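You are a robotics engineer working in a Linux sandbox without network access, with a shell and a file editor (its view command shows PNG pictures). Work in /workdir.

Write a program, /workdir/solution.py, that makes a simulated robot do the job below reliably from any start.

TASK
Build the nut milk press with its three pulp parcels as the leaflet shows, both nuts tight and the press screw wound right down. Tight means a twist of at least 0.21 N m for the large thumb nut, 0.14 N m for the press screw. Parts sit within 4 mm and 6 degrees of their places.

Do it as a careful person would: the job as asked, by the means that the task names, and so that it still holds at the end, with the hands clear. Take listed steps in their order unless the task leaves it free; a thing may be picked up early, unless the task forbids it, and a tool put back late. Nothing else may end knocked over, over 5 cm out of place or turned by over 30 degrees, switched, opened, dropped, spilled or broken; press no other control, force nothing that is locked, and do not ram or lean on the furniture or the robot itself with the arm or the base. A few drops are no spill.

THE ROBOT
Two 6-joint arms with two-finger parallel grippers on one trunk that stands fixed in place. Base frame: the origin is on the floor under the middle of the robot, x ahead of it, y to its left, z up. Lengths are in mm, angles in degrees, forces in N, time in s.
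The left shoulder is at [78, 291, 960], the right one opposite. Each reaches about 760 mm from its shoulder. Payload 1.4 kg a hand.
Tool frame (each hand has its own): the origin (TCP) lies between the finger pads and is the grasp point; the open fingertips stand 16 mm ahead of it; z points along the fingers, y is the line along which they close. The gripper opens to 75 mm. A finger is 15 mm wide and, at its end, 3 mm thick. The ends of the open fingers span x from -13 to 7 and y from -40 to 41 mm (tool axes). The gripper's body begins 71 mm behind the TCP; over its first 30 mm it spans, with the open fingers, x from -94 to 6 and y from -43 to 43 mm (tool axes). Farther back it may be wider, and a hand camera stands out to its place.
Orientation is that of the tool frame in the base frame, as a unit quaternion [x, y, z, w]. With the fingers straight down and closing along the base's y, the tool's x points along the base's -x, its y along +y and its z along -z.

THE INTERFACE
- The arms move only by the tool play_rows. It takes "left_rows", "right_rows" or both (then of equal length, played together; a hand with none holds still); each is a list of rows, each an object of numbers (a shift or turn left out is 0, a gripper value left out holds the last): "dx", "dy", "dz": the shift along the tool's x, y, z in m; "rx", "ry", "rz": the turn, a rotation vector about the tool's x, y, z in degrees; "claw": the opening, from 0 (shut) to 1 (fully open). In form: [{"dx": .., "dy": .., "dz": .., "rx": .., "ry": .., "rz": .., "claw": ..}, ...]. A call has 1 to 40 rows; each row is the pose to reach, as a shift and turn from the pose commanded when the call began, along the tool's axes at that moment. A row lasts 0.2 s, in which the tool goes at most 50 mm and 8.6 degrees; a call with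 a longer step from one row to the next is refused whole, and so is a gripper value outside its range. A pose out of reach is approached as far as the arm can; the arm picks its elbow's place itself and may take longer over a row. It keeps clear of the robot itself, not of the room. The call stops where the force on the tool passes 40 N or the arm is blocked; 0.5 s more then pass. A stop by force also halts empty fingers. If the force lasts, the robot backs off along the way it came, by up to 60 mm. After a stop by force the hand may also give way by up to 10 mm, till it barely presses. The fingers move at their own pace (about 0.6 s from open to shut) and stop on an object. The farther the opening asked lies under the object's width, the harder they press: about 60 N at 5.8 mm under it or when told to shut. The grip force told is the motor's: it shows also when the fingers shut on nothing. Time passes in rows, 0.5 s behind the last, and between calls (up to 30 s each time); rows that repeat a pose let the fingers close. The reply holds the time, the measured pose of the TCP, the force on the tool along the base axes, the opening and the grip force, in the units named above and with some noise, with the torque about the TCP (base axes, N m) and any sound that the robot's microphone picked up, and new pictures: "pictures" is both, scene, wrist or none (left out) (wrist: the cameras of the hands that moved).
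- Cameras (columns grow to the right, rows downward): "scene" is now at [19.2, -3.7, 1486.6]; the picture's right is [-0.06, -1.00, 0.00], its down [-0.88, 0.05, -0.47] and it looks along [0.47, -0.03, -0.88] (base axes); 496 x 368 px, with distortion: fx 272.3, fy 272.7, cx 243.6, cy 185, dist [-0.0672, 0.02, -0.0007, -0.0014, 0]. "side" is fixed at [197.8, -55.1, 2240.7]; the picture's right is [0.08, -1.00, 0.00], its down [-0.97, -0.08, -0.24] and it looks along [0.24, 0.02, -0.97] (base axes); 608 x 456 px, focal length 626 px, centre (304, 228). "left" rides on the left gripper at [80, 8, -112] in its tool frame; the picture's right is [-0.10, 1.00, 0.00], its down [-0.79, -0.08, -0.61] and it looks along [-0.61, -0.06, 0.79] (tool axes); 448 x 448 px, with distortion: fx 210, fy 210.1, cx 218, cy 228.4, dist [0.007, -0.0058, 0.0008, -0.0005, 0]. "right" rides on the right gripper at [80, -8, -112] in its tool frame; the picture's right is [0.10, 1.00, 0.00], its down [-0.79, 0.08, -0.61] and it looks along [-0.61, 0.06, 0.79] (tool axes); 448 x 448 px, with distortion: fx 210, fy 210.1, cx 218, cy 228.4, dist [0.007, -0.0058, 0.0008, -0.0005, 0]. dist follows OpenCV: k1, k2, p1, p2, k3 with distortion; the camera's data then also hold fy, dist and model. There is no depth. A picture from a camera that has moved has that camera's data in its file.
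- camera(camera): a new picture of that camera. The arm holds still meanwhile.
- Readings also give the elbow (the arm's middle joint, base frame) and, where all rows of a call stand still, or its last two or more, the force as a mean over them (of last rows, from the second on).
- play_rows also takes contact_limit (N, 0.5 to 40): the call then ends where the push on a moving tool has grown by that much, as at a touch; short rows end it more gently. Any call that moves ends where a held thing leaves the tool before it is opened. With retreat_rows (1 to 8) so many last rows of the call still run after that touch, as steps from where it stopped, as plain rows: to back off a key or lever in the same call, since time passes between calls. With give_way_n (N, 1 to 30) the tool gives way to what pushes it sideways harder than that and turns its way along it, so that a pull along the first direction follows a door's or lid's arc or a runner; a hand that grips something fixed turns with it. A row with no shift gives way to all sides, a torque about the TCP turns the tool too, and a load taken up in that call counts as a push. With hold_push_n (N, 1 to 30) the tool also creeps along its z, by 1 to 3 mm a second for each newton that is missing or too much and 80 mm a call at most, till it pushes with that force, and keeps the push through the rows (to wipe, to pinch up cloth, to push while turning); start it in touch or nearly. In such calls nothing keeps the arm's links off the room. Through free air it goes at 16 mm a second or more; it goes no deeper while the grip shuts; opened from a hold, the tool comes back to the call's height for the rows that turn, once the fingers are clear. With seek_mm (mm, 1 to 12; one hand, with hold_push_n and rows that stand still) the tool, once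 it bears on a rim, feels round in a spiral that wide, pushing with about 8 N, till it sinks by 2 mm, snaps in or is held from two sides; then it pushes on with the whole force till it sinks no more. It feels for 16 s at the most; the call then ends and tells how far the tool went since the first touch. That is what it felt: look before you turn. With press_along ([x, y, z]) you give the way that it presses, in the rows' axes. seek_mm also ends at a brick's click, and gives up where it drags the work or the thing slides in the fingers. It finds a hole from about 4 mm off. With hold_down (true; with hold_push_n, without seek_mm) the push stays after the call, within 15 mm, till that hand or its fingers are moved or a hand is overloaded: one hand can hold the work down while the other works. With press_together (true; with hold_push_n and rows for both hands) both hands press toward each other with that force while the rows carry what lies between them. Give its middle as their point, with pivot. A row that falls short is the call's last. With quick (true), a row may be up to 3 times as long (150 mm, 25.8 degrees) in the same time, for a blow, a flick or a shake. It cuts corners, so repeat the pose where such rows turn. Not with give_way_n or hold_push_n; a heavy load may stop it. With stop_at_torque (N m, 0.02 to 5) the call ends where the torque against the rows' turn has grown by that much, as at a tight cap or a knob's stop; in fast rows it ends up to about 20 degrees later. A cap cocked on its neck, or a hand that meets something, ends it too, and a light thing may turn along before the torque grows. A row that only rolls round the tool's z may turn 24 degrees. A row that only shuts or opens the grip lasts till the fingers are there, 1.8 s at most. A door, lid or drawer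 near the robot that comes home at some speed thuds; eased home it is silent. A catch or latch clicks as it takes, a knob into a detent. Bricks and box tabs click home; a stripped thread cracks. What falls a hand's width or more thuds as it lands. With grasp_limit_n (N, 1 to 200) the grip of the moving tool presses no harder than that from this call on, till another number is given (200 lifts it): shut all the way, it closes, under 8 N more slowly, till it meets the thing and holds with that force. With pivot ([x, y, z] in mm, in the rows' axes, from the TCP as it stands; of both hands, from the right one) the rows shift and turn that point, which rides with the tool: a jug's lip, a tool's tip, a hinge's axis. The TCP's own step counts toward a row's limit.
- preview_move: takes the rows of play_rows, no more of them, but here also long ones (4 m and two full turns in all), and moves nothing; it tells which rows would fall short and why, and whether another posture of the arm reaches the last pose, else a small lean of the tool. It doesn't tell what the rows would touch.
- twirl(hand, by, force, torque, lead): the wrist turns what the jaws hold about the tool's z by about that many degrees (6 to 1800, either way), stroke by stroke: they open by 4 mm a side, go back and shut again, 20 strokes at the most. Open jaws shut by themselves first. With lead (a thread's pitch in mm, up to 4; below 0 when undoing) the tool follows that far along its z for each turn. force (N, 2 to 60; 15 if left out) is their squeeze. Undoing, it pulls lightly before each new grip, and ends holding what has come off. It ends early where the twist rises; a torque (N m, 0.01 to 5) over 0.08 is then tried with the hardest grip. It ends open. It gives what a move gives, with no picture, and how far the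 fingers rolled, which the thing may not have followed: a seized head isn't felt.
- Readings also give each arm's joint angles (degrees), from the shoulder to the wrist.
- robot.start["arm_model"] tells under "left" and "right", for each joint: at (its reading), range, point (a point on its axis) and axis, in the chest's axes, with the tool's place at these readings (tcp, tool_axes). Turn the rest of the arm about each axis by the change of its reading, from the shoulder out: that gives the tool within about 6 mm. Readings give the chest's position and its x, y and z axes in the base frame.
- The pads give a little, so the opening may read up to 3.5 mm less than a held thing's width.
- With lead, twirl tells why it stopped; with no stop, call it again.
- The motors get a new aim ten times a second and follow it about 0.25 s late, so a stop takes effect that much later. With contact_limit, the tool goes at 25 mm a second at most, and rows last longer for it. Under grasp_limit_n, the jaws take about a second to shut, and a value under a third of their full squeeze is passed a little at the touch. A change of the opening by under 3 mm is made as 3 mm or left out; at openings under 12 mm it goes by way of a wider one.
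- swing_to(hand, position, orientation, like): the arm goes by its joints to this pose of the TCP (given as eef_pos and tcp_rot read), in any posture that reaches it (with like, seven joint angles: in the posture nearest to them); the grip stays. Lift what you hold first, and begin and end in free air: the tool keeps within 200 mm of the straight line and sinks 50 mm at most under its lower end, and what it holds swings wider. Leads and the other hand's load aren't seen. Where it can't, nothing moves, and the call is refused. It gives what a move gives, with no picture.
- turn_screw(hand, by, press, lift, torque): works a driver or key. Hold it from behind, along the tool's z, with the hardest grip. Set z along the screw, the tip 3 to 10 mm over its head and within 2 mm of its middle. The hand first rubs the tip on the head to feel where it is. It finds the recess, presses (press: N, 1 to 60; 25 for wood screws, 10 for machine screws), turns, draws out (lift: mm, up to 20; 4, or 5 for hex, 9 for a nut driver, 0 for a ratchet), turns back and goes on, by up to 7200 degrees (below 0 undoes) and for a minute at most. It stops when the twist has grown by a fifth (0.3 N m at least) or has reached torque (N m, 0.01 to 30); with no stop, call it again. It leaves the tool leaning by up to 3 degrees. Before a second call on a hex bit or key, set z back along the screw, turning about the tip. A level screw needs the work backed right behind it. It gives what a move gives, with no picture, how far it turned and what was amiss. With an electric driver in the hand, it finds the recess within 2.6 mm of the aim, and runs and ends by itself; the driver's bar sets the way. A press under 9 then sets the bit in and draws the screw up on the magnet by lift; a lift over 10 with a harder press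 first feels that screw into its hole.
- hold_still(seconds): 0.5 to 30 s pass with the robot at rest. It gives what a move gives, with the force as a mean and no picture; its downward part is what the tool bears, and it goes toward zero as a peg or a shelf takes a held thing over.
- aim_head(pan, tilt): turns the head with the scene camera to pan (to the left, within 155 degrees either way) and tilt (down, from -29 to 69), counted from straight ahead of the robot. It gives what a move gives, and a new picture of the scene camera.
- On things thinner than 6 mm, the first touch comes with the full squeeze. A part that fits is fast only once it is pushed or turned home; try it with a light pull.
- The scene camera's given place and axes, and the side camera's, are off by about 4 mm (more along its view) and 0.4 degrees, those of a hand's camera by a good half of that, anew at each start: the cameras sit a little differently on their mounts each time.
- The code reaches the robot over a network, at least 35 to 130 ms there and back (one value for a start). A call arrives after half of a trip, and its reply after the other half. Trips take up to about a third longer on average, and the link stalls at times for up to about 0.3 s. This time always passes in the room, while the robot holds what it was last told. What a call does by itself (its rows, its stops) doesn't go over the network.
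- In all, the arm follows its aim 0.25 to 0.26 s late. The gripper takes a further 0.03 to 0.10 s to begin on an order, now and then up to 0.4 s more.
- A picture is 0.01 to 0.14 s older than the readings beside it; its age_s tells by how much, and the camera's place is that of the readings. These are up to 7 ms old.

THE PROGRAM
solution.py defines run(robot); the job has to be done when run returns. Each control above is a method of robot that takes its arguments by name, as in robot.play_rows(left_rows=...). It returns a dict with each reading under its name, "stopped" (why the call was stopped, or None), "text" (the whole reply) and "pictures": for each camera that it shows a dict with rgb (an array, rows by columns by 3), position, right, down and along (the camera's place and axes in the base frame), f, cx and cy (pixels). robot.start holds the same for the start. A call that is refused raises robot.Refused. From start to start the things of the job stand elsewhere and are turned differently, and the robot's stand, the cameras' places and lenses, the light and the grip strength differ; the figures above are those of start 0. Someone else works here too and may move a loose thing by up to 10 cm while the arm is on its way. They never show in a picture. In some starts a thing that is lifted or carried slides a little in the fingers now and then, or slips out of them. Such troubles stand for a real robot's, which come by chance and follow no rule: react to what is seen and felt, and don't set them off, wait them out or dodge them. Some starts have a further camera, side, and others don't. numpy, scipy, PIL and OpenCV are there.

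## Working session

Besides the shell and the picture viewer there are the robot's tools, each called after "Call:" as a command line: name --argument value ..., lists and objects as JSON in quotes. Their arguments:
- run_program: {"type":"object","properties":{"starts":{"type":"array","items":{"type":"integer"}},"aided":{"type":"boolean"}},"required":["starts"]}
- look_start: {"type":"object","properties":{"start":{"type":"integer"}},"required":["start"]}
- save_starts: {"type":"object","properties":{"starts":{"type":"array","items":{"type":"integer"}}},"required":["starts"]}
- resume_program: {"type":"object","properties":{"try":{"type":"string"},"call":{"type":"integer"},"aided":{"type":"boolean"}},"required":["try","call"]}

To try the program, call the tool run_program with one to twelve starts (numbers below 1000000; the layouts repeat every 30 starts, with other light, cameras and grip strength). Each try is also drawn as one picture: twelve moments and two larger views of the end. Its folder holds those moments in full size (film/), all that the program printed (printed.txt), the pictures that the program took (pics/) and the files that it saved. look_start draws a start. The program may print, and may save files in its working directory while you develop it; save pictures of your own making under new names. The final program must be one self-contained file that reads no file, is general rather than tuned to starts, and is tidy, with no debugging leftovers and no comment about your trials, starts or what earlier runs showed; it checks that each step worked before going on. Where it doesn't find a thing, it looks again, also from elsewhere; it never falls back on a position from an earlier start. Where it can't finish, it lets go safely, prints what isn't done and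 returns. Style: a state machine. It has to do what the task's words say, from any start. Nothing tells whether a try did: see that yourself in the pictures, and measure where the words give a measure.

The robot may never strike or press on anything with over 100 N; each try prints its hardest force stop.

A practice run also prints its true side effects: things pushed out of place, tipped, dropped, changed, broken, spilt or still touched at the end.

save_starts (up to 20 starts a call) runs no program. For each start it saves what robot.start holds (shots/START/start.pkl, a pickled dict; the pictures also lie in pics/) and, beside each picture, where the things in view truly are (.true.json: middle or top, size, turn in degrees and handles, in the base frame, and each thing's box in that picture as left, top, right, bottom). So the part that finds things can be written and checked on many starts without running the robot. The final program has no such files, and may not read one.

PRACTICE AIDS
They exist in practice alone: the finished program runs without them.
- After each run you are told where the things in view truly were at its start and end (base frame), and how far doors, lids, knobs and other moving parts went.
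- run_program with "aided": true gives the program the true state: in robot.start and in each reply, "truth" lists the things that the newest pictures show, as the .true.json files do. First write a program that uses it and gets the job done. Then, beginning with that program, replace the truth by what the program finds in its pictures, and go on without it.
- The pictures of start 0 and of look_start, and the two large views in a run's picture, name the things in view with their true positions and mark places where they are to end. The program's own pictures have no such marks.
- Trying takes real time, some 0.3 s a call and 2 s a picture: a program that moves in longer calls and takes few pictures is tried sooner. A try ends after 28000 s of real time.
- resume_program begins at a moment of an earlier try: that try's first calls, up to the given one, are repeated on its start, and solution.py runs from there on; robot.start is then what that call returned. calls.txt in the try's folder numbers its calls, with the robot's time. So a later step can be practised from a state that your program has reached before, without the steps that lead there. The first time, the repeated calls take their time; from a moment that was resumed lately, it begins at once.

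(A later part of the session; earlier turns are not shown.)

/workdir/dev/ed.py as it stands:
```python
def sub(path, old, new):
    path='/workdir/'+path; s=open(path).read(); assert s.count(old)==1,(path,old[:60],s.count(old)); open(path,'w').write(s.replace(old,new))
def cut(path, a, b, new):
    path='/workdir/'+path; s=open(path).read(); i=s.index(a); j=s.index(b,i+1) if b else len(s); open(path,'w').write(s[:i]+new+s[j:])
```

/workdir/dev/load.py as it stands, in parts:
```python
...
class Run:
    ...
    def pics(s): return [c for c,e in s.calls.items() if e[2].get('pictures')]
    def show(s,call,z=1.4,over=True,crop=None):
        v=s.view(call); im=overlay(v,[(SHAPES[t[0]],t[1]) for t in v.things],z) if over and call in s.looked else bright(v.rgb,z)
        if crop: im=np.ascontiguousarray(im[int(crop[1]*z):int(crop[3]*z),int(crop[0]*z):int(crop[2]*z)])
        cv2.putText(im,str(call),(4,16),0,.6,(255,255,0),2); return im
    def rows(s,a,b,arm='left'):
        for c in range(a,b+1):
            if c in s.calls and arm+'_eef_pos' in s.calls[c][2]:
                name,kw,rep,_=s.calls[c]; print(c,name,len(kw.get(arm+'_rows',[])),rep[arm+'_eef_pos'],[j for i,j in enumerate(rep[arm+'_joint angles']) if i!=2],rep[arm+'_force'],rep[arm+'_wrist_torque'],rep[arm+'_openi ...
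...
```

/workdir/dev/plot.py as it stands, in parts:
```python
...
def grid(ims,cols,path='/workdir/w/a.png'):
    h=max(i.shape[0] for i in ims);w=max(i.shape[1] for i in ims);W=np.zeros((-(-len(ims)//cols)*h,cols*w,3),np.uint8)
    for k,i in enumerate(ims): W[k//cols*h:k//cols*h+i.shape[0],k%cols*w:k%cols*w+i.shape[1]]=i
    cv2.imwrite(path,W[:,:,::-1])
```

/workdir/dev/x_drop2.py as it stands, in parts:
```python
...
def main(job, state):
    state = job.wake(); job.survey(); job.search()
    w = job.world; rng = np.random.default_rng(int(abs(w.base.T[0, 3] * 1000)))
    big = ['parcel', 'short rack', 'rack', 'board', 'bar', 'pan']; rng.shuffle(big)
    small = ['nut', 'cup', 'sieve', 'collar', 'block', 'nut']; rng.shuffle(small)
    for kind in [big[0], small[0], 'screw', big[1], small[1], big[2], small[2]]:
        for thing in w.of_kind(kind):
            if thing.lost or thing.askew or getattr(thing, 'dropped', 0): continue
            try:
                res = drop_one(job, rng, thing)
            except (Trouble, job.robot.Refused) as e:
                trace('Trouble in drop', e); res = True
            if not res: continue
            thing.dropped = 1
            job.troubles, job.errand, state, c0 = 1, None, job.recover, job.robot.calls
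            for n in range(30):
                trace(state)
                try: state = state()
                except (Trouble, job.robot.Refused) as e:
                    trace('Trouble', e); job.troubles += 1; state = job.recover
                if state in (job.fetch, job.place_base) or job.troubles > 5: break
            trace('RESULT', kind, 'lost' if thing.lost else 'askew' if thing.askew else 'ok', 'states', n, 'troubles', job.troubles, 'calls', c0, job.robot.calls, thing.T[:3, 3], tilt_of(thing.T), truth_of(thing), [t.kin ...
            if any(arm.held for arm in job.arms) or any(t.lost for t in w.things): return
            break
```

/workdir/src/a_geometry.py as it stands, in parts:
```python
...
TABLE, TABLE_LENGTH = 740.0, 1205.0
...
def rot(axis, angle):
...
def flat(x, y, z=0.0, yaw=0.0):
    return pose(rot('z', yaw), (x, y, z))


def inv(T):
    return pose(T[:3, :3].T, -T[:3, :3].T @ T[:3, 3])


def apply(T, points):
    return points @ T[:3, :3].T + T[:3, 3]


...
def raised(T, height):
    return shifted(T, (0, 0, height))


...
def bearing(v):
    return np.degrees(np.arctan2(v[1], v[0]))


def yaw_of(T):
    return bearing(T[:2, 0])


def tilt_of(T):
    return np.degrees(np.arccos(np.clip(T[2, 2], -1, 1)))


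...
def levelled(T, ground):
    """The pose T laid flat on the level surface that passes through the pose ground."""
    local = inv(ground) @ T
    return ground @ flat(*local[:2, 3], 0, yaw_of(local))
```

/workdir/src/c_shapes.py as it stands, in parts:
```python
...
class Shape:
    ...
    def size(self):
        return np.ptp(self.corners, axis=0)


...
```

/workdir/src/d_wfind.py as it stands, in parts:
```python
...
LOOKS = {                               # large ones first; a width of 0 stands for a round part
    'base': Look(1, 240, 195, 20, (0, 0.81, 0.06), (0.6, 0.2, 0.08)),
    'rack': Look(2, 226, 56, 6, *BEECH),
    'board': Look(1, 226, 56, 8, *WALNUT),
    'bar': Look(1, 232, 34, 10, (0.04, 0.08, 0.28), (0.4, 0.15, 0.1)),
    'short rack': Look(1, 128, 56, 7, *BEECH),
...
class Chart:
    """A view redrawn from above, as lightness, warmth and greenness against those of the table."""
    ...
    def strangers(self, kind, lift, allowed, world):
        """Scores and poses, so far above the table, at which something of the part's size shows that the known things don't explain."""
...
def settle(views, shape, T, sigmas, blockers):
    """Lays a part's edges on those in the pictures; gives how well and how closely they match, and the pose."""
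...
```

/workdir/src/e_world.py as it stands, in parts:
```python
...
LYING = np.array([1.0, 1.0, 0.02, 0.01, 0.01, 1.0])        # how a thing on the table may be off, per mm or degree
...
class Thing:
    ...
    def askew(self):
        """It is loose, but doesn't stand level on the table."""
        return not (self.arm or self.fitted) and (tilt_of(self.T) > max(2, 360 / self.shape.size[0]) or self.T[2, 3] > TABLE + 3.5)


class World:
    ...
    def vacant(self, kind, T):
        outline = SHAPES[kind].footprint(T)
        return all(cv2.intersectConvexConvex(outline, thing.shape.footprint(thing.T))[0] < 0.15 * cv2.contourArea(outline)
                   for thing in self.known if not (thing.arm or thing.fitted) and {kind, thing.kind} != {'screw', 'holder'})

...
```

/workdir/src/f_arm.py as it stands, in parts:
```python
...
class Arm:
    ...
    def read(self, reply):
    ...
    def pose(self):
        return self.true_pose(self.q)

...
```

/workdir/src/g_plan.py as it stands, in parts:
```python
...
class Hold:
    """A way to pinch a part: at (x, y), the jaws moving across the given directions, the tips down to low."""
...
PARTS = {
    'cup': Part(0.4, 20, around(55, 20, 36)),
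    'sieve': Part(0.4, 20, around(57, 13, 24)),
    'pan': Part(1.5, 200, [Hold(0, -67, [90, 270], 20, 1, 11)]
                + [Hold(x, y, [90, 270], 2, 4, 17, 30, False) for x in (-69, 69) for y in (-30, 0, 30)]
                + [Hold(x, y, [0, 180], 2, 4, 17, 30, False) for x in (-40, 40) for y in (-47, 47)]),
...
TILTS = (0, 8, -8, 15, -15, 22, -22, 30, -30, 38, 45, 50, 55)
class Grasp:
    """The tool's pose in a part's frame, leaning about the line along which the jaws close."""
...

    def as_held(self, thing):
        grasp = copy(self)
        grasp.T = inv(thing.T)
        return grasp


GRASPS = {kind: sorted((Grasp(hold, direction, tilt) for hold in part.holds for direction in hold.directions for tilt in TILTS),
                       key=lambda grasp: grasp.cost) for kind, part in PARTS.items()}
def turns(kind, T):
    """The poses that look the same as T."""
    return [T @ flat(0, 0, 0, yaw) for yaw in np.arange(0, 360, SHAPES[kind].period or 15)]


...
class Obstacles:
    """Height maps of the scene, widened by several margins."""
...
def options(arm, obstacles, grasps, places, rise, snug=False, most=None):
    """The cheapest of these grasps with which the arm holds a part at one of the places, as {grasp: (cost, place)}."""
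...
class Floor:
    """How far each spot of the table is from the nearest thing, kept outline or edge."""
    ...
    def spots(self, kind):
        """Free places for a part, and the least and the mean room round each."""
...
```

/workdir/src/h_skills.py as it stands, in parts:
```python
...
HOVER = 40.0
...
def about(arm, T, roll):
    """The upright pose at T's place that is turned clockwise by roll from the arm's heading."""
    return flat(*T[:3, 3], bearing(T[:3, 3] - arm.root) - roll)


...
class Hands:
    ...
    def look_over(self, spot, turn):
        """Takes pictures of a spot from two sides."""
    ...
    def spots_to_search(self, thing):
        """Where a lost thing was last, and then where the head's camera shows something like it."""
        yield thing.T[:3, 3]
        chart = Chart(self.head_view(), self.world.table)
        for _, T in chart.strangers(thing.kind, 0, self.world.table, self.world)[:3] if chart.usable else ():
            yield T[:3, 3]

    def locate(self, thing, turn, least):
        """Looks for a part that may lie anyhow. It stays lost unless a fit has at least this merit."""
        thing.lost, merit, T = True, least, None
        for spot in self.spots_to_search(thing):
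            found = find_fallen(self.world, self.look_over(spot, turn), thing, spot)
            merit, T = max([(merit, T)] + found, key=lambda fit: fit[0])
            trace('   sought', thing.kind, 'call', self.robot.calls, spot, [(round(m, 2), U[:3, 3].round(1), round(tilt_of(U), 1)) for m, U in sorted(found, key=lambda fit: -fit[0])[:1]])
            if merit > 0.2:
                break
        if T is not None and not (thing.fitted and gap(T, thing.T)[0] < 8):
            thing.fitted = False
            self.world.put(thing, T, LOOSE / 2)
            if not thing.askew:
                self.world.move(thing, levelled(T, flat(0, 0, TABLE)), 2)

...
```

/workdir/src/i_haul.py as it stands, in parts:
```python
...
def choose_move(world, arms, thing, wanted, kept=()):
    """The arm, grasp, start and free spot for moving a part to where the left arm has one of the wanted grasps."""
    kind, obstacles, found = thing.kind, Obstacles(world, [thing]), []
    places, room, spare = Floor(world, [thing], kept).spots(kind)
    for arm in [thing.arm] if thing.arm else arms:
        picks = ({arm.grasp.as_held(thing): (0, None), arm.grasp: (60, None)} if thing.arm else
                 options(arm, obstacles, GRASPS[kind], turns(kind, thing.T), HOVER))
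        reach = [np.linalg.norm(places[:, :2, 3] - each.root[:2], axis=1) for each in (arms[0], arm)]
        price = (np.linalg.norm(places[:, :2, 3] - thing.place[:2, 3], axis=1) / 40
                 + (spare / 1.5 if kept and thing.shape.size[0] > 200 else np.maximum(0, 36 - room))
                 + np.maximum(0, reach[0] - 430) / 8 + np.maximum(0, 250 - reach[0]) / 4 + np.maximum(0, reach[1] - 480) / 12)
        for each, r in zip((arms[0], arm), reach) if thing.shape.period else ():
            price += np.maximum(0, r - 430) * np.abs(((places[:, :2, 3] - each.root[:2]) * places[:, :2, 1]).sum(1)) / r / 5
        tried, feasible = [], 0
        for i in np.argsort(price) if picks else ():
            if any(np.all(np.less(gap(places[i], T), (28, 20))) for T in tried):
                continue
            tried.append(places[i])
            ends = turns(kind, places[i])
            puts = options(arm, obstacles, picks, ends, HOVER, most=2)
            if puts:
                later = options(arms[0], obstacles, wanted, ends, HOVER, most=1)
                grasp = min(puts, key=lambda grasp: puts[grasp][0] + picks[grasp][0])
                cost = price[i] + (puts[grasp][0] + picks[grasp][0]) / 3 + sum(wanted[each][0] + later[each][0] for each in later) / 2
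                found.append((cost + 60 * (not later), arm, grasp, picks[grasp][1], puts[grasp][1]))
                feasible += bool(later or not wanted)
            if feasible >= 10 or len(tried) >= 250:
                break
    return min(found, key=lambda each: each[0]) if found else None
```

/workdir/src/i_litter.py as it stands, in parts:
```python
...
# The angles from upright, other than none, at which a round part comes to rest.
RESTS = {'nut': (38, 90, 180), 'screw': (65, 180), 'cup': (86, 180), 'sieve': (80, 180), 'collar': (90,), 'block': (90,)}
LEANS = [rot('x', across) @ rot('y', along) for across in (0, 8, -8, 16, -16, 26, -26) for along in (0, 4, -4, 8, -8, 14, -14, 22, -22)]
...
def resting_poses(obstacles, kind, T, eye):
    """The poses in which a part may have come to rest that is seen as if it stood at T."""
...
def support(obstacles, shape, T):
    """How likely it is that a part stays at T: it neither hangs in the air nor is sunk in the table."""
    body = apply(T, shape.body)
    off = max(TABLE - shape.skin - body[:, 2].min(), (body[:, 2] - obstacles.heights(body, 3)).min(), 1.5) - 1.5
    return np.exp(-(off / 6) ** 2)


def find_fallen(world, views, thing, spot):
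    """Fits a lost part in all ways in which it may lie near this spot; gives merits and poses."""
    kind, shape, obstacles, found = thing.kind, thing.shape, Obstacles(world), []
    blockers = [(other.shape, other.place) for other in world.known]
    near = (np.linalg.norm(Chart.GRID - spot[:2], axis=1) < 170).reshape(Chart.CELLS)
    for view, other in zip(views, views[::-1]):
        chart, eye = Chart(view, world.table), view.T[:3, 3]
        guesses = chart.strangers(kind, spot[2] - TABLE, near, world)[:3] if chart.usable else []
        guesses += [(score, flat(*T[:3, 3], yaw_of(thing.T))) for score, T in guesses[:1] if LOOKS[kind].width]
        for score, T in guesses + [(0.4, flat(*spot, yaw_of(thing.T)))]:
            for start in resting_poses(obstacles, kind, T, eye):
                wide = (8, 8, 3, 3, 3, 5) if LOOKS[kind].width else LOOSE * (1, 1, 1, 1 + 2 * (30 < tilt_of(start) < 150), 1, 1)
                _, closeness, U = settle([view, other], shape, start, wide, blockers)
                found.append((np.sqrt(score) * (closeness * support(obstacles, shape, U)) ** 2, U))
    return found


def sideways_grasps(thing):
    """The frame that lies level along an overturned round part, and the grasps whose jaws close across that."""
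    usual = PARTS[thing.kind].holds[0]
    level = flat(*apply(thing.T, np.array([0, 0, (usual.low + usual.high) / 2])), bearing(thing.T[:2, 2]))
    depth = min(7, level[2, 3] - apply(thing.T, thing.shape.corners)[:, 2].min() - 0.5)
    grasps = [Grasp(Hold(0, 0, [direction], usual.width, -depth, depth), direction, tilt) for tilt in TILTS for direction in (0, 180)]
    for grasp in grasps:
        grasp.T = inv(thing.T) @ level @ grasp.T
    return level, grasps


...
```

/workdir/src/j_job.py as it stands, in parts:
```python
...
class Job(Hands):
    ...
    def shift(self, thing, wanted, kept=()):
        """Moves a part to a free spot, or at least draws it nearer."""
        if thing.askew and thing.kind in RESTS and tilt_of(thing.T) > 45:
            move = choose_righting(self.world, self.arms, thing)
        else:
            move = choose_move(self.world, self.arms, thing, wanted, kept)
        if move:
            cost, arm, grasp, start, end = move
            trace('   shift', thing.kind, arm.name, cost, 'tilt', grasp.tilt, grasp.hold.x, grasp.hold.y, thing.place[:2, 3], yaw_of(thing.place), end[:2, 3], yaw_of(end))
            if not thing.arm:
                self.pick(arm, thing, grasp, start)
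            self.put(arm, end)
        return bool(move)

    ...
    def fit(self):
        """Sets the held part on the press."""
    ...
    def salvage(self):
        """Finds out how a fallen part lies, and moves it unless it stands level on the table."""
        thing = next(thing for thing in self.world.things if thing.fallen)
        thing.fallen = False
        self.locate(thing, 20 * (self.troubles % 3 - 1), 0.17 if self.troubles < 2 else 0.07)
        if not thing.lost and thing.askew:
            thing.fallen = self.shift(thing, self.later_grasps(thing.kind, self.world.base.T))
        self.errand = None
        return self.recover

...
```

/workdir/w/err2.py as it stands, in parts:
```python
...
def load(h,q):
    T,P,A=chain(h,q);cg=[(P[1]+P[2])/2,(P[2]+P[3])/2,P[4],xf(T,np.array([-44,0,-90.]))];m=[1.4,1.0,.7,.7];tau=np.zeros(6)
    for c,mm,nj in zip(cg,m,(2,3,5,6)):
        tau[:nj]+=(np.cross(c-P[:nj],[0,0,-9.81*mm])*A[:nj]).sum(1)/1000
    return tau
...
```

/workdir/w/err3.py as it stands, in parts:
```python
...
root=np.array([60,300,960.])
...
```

View /workdir/w/a.png

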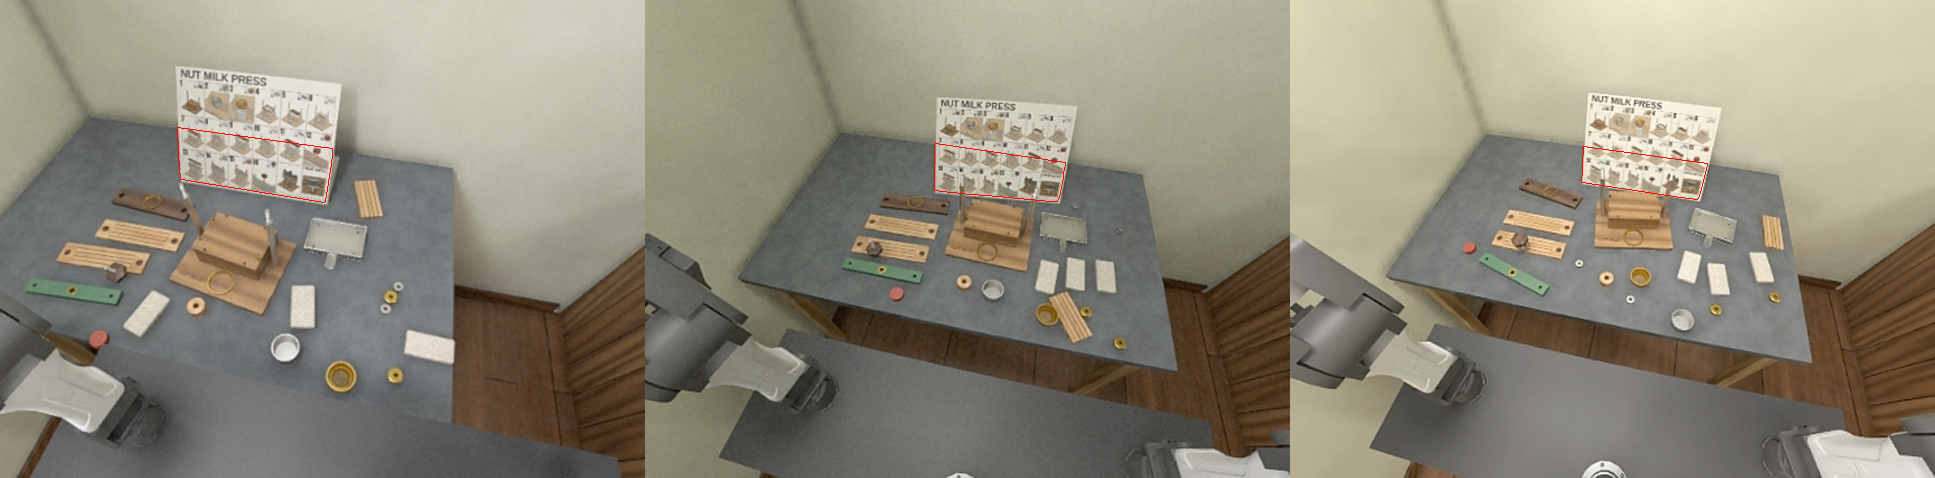

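```bash
cd /workdir; export OMP_NUM_THREADS=1 OPENBLAS_NUM_THREADS=1
tail -32 runs/025_start212/trace.txt | cut -c1-200
cat > /tmp/t.py <<'E'
exec(open('/workdir/dev/load.py').read())
r=Run('025_start212'); r.rows(636,651)
grid([r.show(c,1) for c in r.pics() if c>630],4,'/workdir/w/a.png')
E
python /tmp/t.py
```

```text
   sought screw call 594 [645. 140. 740.] [(np.float64(0.06), array([646.1, 190.9, 766.7]), np.float64(62.8))]
   sought screw call 598 [647.5 507.5 740. ] [(np.float64(0.08), array([665.1, 481.3, 775.7]), np.float64(81.4))]
   sought screw call 598 [860. 675. 740.] []
   shift screw left 13.63 tilt 15 0 0 [356.  597.5] -64.74 [326.   0.] -106.77
   confirm screw 0.53 False 0.00
     trim [0.9] 0.95
     trim [1.4] 1.40
   at grasp [ 1.   0.9  0.   0.1 -0.  -0.2]
   closed 10.70 26.50
Trouble the jaws missed the screw
[42] recover step 0 call 607 t 1008 real 1101
[43] salvage step 0 call 612 t 1015 real 1104
   sought screw call 616 [356.9 597.1 751.6] [(np.float64(0.08), array([331. , 562.1, 794.6]), np.float64(171.8))]
   sought screw call 622 [322.5 537.5 740. ] [(np.float64(0.16), array([330.5, 561.6, 798.7]), np.float64(168.1))]
   sought screw call 626 [645. 140. 740.] [(np.float64(0.08), array([666.9, 191.9, 793. ]), np.float64(59.2))]
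   sought screw call 630 [647.5 507.5 740. ] [(np.float64(0.08), array([644.3, 405.6, 852.3]), np.float64(177.0))]
   sought screw call 630 [860. 675. 740.] []
   shift screw left 15.88 tilt -15 0 0 [330.5 561.6] 157.73 [285.2 -20.4] 127.34
   confirm screw 0.69 False 0.00
     trim [3.2 3.2 3.2 2.8] 2.73
     trim [1.2] 1.19
   at grasp [-0.9  0.6 -0.5 -0.2 -0.3  0.1]
   closed 46.50 30.40
     held 0.74 0.57 0.73 0.60 [ 2.9  0.2 -5.4  0.3 -1.8  0. ]
   lifted 0.74 [ 1.3  0.1  0.4 -0.  -2.  -0.1] z 98.41
     held 0.83 0.71 0.76 0.67 [ 3.9  0.6 -5.3  0.6 -4.8  0.7]
Trouble the left arm does not reach along a line
[44] recover step 0 call 647 t 1095 real 1166
Trouble no place to set the screw down
[45] recover step 0 call 650 t 1100 real 1173
Trouble no place to set the screw down
RESULT screw ok states 9 troubles 6 calls 498 651 [ 20.7   0.6 -29.4] 28.63 None []
636 play_rows 2 [337.0, 560.7, 789.9] [-38.2, 56.2, 69.7, 67.7, 95.0, -26.0] [3.0, 3.2, -1.6] [-0.04, 0.03, 0.03] 67.1 0.2 
637 play_rows 2 [337.1, 560.7, 789.9] [-38.2, 56.2, 69.7, 67.7, 95.0, -26.0] [2.9, 2.6, 0.2] [-0.09, 0.04, 0.01] 67.1 0.0 
638 play_rows 6 [338.6, 562.7, 772.6] [-38.4, 57.7, 70.6, 64.5, 94.6, -26.3] [-0.2, 0.1, 2.4] [-0.01, 0.12, 0.05] 67.1 0.1 
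639 play_rows 1 [338.7, 562.6, 773.2] [-38.3, 57.7, 70.5, 64.6, 94.8, -26.2] [-1.6, -0.4, 0.9] [0.01, 0.0, -0.01] 67.1 0.0 
640 play_rows 1 [338.6, 562.7, 773.3] [-38.3, 57.7, 70.5, 64.6, 94.8, -26.2] [-0.7, -0.6, 0.8] [0.0, -0.01, 0.0] 46.5 30.0 
641 play_rows 1 [338.6, 562.7, 773.3] [-38.3, 57.7, 70.5, 64.6, 94.8, -26.2] [-2.0, -0.4, 1.0] [0.03, -0.01, -0.01] 46.5 30.4 
642 play_rows 6 [337.3, 561.0, 808.2] [-38.3, 54.5, 68.4, 70.6, 94.8, -26.1] [-1.5, -1.2, -4.0] [0.1, -0.11, 0.01] 46.5 29.9 
643 play_rows 1 [336.8, 561.0, 807.7] [-38.3, 54.5, 68.5, 70.5, 94.8, -26.2] [0.1, -1.4, -0.4] [0.01, 0.02, 0.04] 46.5 29.9 
645 play_rows 28 [316.9, -9.2, 810.0] [65.8, 40.9, 97.1, 47.2, 143.4, 95.8] [-0.2, 0.1, 2.2] [0.1, 0.14, -0.04] 46.5 30.1 
646 play_rows 1 [316.6, -9.1, 810.4] [65.8, 40.8, 97.1, 47.3, 143.4, 95.8] [1.2, 1.5, 0.2] [-0.01, 0.04, -0.04] 46.5 30.3 
648 play_rows 2 [316.5, -9.2, 810.4] [65.8, 40.8, 97.0, 47.3, 143.4, 95.8] [-0.3, 2.2, 0.0] [-0.03, -0.01, -0.03] 46.5 29.8 
649 play_rows 5 [319.7, -14.2, 825.6] [65.7, 38.5, 97.0, 47.3, 143.3, 95.8] [0.7, -1.8, -3.4] [-0.02, -0.02, 0.03] 46.5 30.0 
650 play_rows 5 [321.9, -18.7, 839.9] [65.6, 36.4, 97.0, 47.2, 143.3, 95.8] [0.4, -1.4, -4.0] [-0.03, -0.02, -0.04] 46.5 30.5 
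651 play_rows 2 [321.8, -19.6, 839.8] [65.7, 36.4, 96.9, 47.1, 143.3, 95.8] [-0.3, 1.0, -1.2] [0.01, 0.0, 0.03] 46.5 30.5 
```

View /workdir/w/a.png

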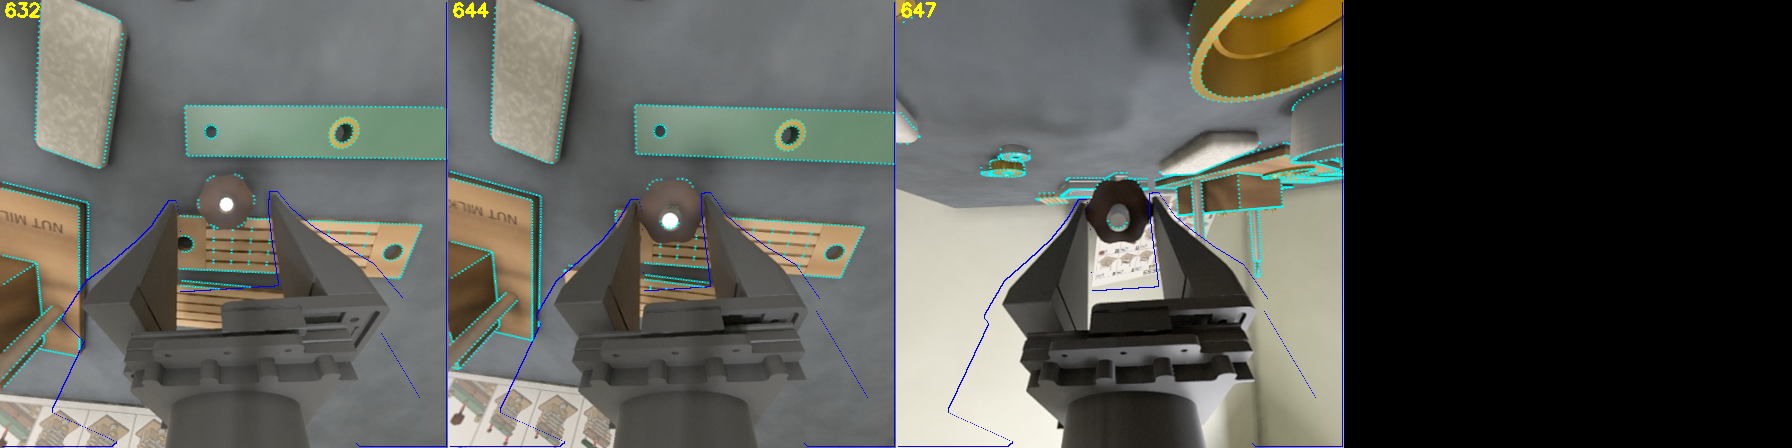

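```bash
cd /workdir; export OMP_NUM_THREADS=1 OPENBLAS_NUM_THREADS=1
cat > /tmp/e.py <<'E'
exec(open('/workdir/dev/ed.py').read())
cut('src/i_litter.py','def sideways_grasps',None,'''def sideways_grasps(thing, level):
    """The grasps whose jaws close across an overturned round part; the frame level lies along it."""
    depth = min(7, level[2, 3] - apply(thing.T, thing.shape.corners)[:, 2].min() - 0.5)
    hold = Hold(0, 0, (0, 180), PARTS[thing.kind].holds[0].width, -depth, depth)
    grasps = [Grasp(hold, direction, tilt) for tilt in TILTS for direction in hold.directions]
    for grasp in grasps:
        grasp.T = inv(thing.T) @ level @ grasp.T
    return grasps


def choose_righting(world, arms, thing):
    """A move that stands an overturned round part up, or turns it toward that, or else lays it across the arm where there is room."""
    T, hold, obstacles = thing.place, PARTS[thing.kind].holds[0], Obstacles(world, [thing])
    lean, level = tilt_of(T), flat(*apply(T, np.array([0, 0, (hold.low + hold.high) / 2])), bearing(T[:2, 2]))
    picks = ({thing.arm: as_held(thing)} if thing.arm else
             {arm: options(arm, obstacles, sideways_grasps(thing, level), turns(thing.kind, T) if lean > 165 else [T], HOVER) for arm in arms})
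    places, room, _ = Floor(world, [thing]).spots(thing.kind)
    standing = (0, 4) if thing.kind == 'screw' else (0, 15, 28)
    for angle in [angle for angle in (*standing, 97, 106) if angle < lean - 20] + [lean]:
        rest = pose(rot('y', angle - lean), 0) @ inv(level) @ T
        rest = raised(rest, -apply(rest, thing.shape.corners)[:, 2].min())
        for arm, grasps in picks.items():
            price = np.abs(np.linalg.norm(places[:, :2, 3] - arm.root[:2], axis=1) - 350) / 2 - np.minimum(room, 130)
            price += np.maximum(0, 350 - places[:, 0, 3]) + 100 * (angle == lean) * (np.linalg.norm(places[:, :2, 3] - T[:2, 3], axis=1) < 50)
            for place in places[np.argsort(price)[:160:4]]:
                ends = [about(arm, place, side * roll) @ rest for side in (-1, 1) for roll in (range(0, 181, 30) if angle in standing else (90, 75, 105))]
                for grasp, (cost, end) in options(arm, obstacles, grasps, ends, HOVER, most=1).items():
                    return cost, arm, grasp, grasps[grasp][1], end
''')
sub('src/g_plan.py','''
    def as_held(self, thing):
        grasp = copy(self)
        grasp.T = inv(thing.T)
        return grasp

''','''

def as_held(thing):
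    """The ways in which a held part counts as taken: as it is seen to sit in the fingers, else as it was gripped."""
    grasp = copy(thing.arm.grasp)
    grasp.T = inv(thing.T)
    return {grasp: (0, None), thing.arm.grasp: (60, None)}

''')
sub('src/i_haul.py','''        picks = ({arm.grasp.as_held(thing): (0, None), arm.grasp: (60, None)} if thing.arm else
                 options(arm, obstacles, GRASPS[kind], turns(kind, thing.T), HOVER))
''','''        picks = as_held(thing) if thing.arm else options(arm, obstacles, GRASPS[kind], turns(kind, thing.T), HOVER)
''')
sub('src/j_job.py','if thing.askew and thing.kind in RESTS and tilt_of(thing.T) > 45:','if thing.kind in RESTS and tilt_of(thing.place) > 45:')
sub('src/i_litter.py',"'screw': (65, 180)","'screw': (65, 170, 180)")
sub('src/i_litter.py','''                found.append((np.sqrt(score) * (closeness * support(obstacles, shape, U)) ** 2, U))
''','''                found.append((np.sqrt(score) * (closeness * support(obstacles, shape, U)) ** 2, U))
    T = levelled(max(found, key=lambda fit: fit[0])[1], flat(0, 0, TABLE))
''')
cut('src/i_litter.py','def find_fallen','def sideways_grasps','''def find_fallen(world, views, thing, spot):
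    """Fits a lost part in all ways in which it may lie near this spot; gives merits and poses. Lying level counts for more."""
    kind, shape, obstacles, found = thing.kind, thing.shape, Obstacles(world), []
    blockers = [(other.shape, other.place) for other in world.known]
    near = (np.linalg.norm(Chart.GRID - spot[:2], axis=1) < 170).reshape(Chart.CELLS)
    for view, other in zip(views, views[::-1]):
        chart, eye = Chart(view, world.table), view.T[:3, 3]
        guesses = chart.strangers(kind, spot[2] - TABLE, near, world)[:3] if chart.usable else []
        guesses += [(score, flat(*T[:3, 3], yaw_of(thing.T))) for score, T in guesses[:1] if LOOKS[kind].width]
        for score, T in guesses + [(0.3, flat(*spot, yaw_of(thing.T)))]:
            fits = [settle([view, other], shape, start, (8, 8, 3, 3, 3, 5) if LOOKS[kind].width else (3, 3, 3, 6, 4, 3), blockers)
                    for start in resting_poses(obstacles, kind, T, eye)]
            merit, T = max(((closeness * support(obstacles, shape, T), T) for _, closeness, T in fits), key=lambda fit: fit[0])
            _, closeness, U = settle([view, other], shape, levelled(T, flat(0, 0, TABLE)), LYING * 3, blockers)
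            found += [(np.sqrt(score) * merit ** 2, T), (np.sqrt(score) * (1.12 * closeness * world.vacant(kind, U)) ** 2, U)]
    return found


''')
sub('src/h_skills.py','''        thing.lost, merit, T = True, least, None
        for spot in self.spots_to_search(thing):
            found = find_fallen(self.world, self.look_over(spot, turn), thing, spot)
            merit, T = max([(merit, T)] + found, key=lambda fit: fit[0])
''','''        thing.lost, merit, T = True, least, None
        for spot in self.spots_to_search(thing):
            found = find_fallen(self.world, self.look_over(spot, turn), thing, spot)
            merit, T = max([(merit, T)] + found, key=lambda fit: fit[0])
''')
E
python /tmp/e.py; time python dev/seekbench.py 025 all first | grep -v "^ [3-9] 212\|^1[0-5] 212"
```

```text
 0 212  49 parcel     n0 true [429 284 821]   6 | m 0.33 tilt   9 z 70.8 [-7 -1 -2] next 0.06/49 0.05/58 2.2s
 2 212  82 parcel     n0 true [286 442 748]   0 | m 0.52 tilt   5 z  3.0 [-4  4  3] next  2.7s
16 212 475 parcel     n0 true [271 444 748]   0 | m 0.51 tilt   4 z  2.4 [-3  3  3] next  2.6s
17 212 482 nut        n0 true [423 -71 747]   0 | m 0.49 tilt   0 z -0.0 [-6  1  0] next 0.07/96 0.07/115 4.9s
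18 212 504 screw      n0 true                   | m 0.21 tilt 165 z 58.8 [341. 564. 772.] next 0.11/59 0.07/59 4.8s
23 212 584 screw      n0 true                   | m 0.19 tilt 165 z 58.0 [340. 565. 771.] next 0.16/62 0.07/58 4.7s
28 212 616 screw      n0 true                   | m 0.18 tilt 166 z 58.0 [336. 563. 771.] next 0.14/9 0.13/58 6.3s
33 213  50 short rack n0 true [ 372 -197  745]   0 | m 0.67 tilt   0 z  0.2 [-10  -1   0] next 0.47/12 0.15/11 4.1s
34 213  62 collar     n0 true [ 688 -349  744]   0 | m 0.30 tilt   0 z -0.1 [-7 -5  0] next 0.13/122 0.07/121 3.3s
35 213  84 screw      n0 true                   | m 0.16 tilt 167 z 62.4 [446. 370. 776.] next 0.16/7 0.12/117 6.9s
40 213 169 screw      n0 true                   | m 0.18 tilt 176 z 63.5 [449. 370. 776.] next 0.13/71 0.11/123 6.9s
45 213 210 bar        n0 true [393 318 747]   0 | m 0.70 tilt   0 z -0.0 [-8  0  0] next 0.17/49 0.17/48 6.0s
46 213 240 nut        n0 true                   | m 0.60 tilt   0 z -0.0 [ 402. -372.  747.] next 0.06/72 0.05/65 4.6s
47 213 264 cup        n0 true [427 377 769]  38 | m 0.19 tilt  22 z  6.2 [-8 -4 -6] next 0.16/10 0.10/55 4.1s
49 213 299 cup        n0 true [437 510 758]   0 | m 0.60 tilt   0 z  0.0 [-7 -1  0] next 0.14/42 0.09/90 4.4s
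50 214  54 board      n0 true [460 358 759]   2 | m 0.24 tilt   2 z 11.9 [-3  4  1] next 0.04/65 0.04/74 5.5s
52 214  88 board      n0 true [291 673 748]   0 | m 0.46 tilt   0 z  0.3 [-4  3  0] next  4.6s
53 214 110 sieve      n0 true [ 497 -246  752]   0 | m 0.47 tilt   0 z  0.1 [0 0 0] next 0.06/81 0.05/62 5.1s
54 214 132 screw      n0 true                   | m 0.26 tilt   0 z -0.1 [370. 404. 767.] next 0.18/7 0.07/74 4.1s
57 214 169 pan        n0 true [425 -54 764]   0 | m 0.17 tilt   2 z 15.9 [0 2 0] next 0.06/7 0.00/16 4.0s
59 214 239 parcel     n0 true [432 -36 748]   0 | m 0.18 tilt   3 z  9.7 [ 6 36 10] next 0.17/116 0.17/116 2.1s
61 214 309 parcel     n0 true [432 -36 748]   0 | m 0.04 tilt   1 z -1.1 [ -5 -11  -1] next  1.1s
62 214 363 cup        n0 true [334 246 764]  16 | m 0.26 tilt  15 z  7.8 [-3  1  1] next 0.13/12 0.07/9 3.4s
63 214 391 cup        n0 true [300 126 758]   0 | m 0.37 tilt   0 z  0.1 [-2  1  0] next  3.9s
64 214 413 rack       n0 true [419 275 758]   7 | m 0.45 tilt   8 z 14.8 [-2  3  1] next 0.14/63 0.13/70 6.4s
65 214 441 rack       n0 true [300 -45 744]   0 | m 0.65 tilt   0 z  0.2 [-2  1  0] next  5.9s
66 214 463 block      n0 true [357  63 748]   0 | m 0.41 tilt   0 z -0.0 [-1  1  0] next 0.16/80 0.14/59 5.4s
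67 215  50 pan        n0 true [ 373 -180  764]   1 | m 0.17 tilt   2 z 15.8 [ 5 -4  1] next 0.06/32 0.05/29 7.8s
69 215 120 parcel     n0 true [ 429 -128  748]   0 | m 0.16 tilt   2 z -0.5 [5 0 0] next 0.10/32 0.05/30 2.7s
71 215 190 parcel     n0 true [ 429 -128  748]   0 | m 0.15 tilt   2 z -1.8 [ 8  1 -2] next 0.05/21 0.04/21 2.0s
73 216  51 pan        n0 true [ 372 -179  760]  10 | m 0.28 tilt   0 z  0.1 [ 36   6 -11] next 0.17/11 0.08/17 12.2s
78 216 135 nut        n0 true [ 338 -158  749]  10 | m 0.22 tilt  89 z 26.6 [ -5 -18  18] next 0.22/23 0.18/170 7.7s
83 216 187 nut        n0 true [ 340 -155  749]   8 | m 0.16 tilt  12 z 20.2 [  9 -61  19] next 0.13/117 0.13/118 4.6s
85 216 257 nut        n0 true [ 340 -155  749]   8 | m 0.41 tilt   7 z -0.0 [ 1 -3 -2] next 0.18/41 0.18/147 8.4s
86 217  49 bar        n0 true [372 358 747]   0 | m 0.64 tilt   0 z  0.1 [-3  9  0] next 0.07/84 0.06/91 3.9s
87 217  75 block      n0 true [396 412 762]   0 | m 0.49 tilt   1 z 13.6 [-3  9  0] next 0.08/55 0.08/52 3.5s
88 217 105 block      n0 true [426 522 748]   0 | m 0.50 tilt   0 z -0.0 [-4  9  0] next  4.1s
89 217 128 screw      n0 true                   | m 0.31 tilt   0 z  5.0 [458. 370. 773.] next 0.11/21 0.10/88 4.2s
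94 217 177 screw      n0 true                   | m 0.40 tilt   1 z -2.9 [366. 181. 765.] next  5.4s
95 217 200 sieve      n0 true [ 477 -362  763]  17 | m 0.49 tilt  16 z 12.3 [-2  8  1] next 0.07/47 0.05/51 3.6s
96 217 227 sieve      n0 true [399 -66 752]   0 | m 0.62 tilt   0 z  0.0 [-3  9  0] next  3.2s
97 217 250 rack       n0 true [521 279 750]   7 | m 0.49 tilt   7 z  7.1 [-3 10  1] next 0.24/36 0.23/36 5.1s
98 217 277 rack       n0 true [456 341 744]   0 | m 0.76 tilt   0 z  0.2 [-3  9  0] next  4.0s
99 217 299 nut        n0 true [ 455 -279  747]   0 | m 0.62 tilt   0 z -0.0 [-3  8  0] next 0.01/83 0.01/72 3.7s
real	2m8.598s
user	3m58.470s
sys	0m1.484s
```

```bash
cd /workdir; export OMP_NUM_THREADS=1 OPENBLAS_NUM_THREADS=1
cat > /tmp/e.py <<'E'
exec(open('/workdir/dev/ed.py').read())
sub('src/e_world.py','''        return not (self.arm or self.fitted) and (tilt_of(self.T) > max(2, 360 / self.shape.size[0]) or self.T[2, 3] > TABLE + 3.5)
''','''        off = max(tilt_of(self.T) / max(2, 360 / self.shape.size[0]), (self.T[2, 3] - TABLE) / 3.5)
        return not (self.arm or self.fitted) and off > (2 if self.kind == 'parcel' else 1)
''')
sub('src/h_skills.py','if merit > 0.2:','if merit > 0.25:')
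sub('src/j_job.py','0.17 if self.troubles < 2 else 0.07','0.15 if self.troubles < 2 else 0.1')
sub('src/h_skills.py','[(round(m, 2), U[:3, 3].round(1), round(tilt_of(U), 1)) for m, U in sorted(found, key=lambda fit: -fit[0])[:1]]','*[x for m, U in sorted(found, key=lambda fit: -fit[0])[:1] for x in (m, U[:3, 3], tilt_of(U))]')
sub('dev/x_drop2.py',"""    for kind in [big[0], small[0], 'screw', big[1], small[1], big[2], small[2]]:""","""    for kind in ['screw', 'nut', big[0], small[0], big[1], small[1], 'nut', big[2]]:""")
sub('dev/x_drop2.py',"range(30)","range(20)")
E
python /tmp/e.py; python dev/mk.py dev/x_drop2.py; python dev/lint.py | grep -v "undefined trace"
```

```text
unknown step tolist 1056
unused: ['Job', 'wake']
```

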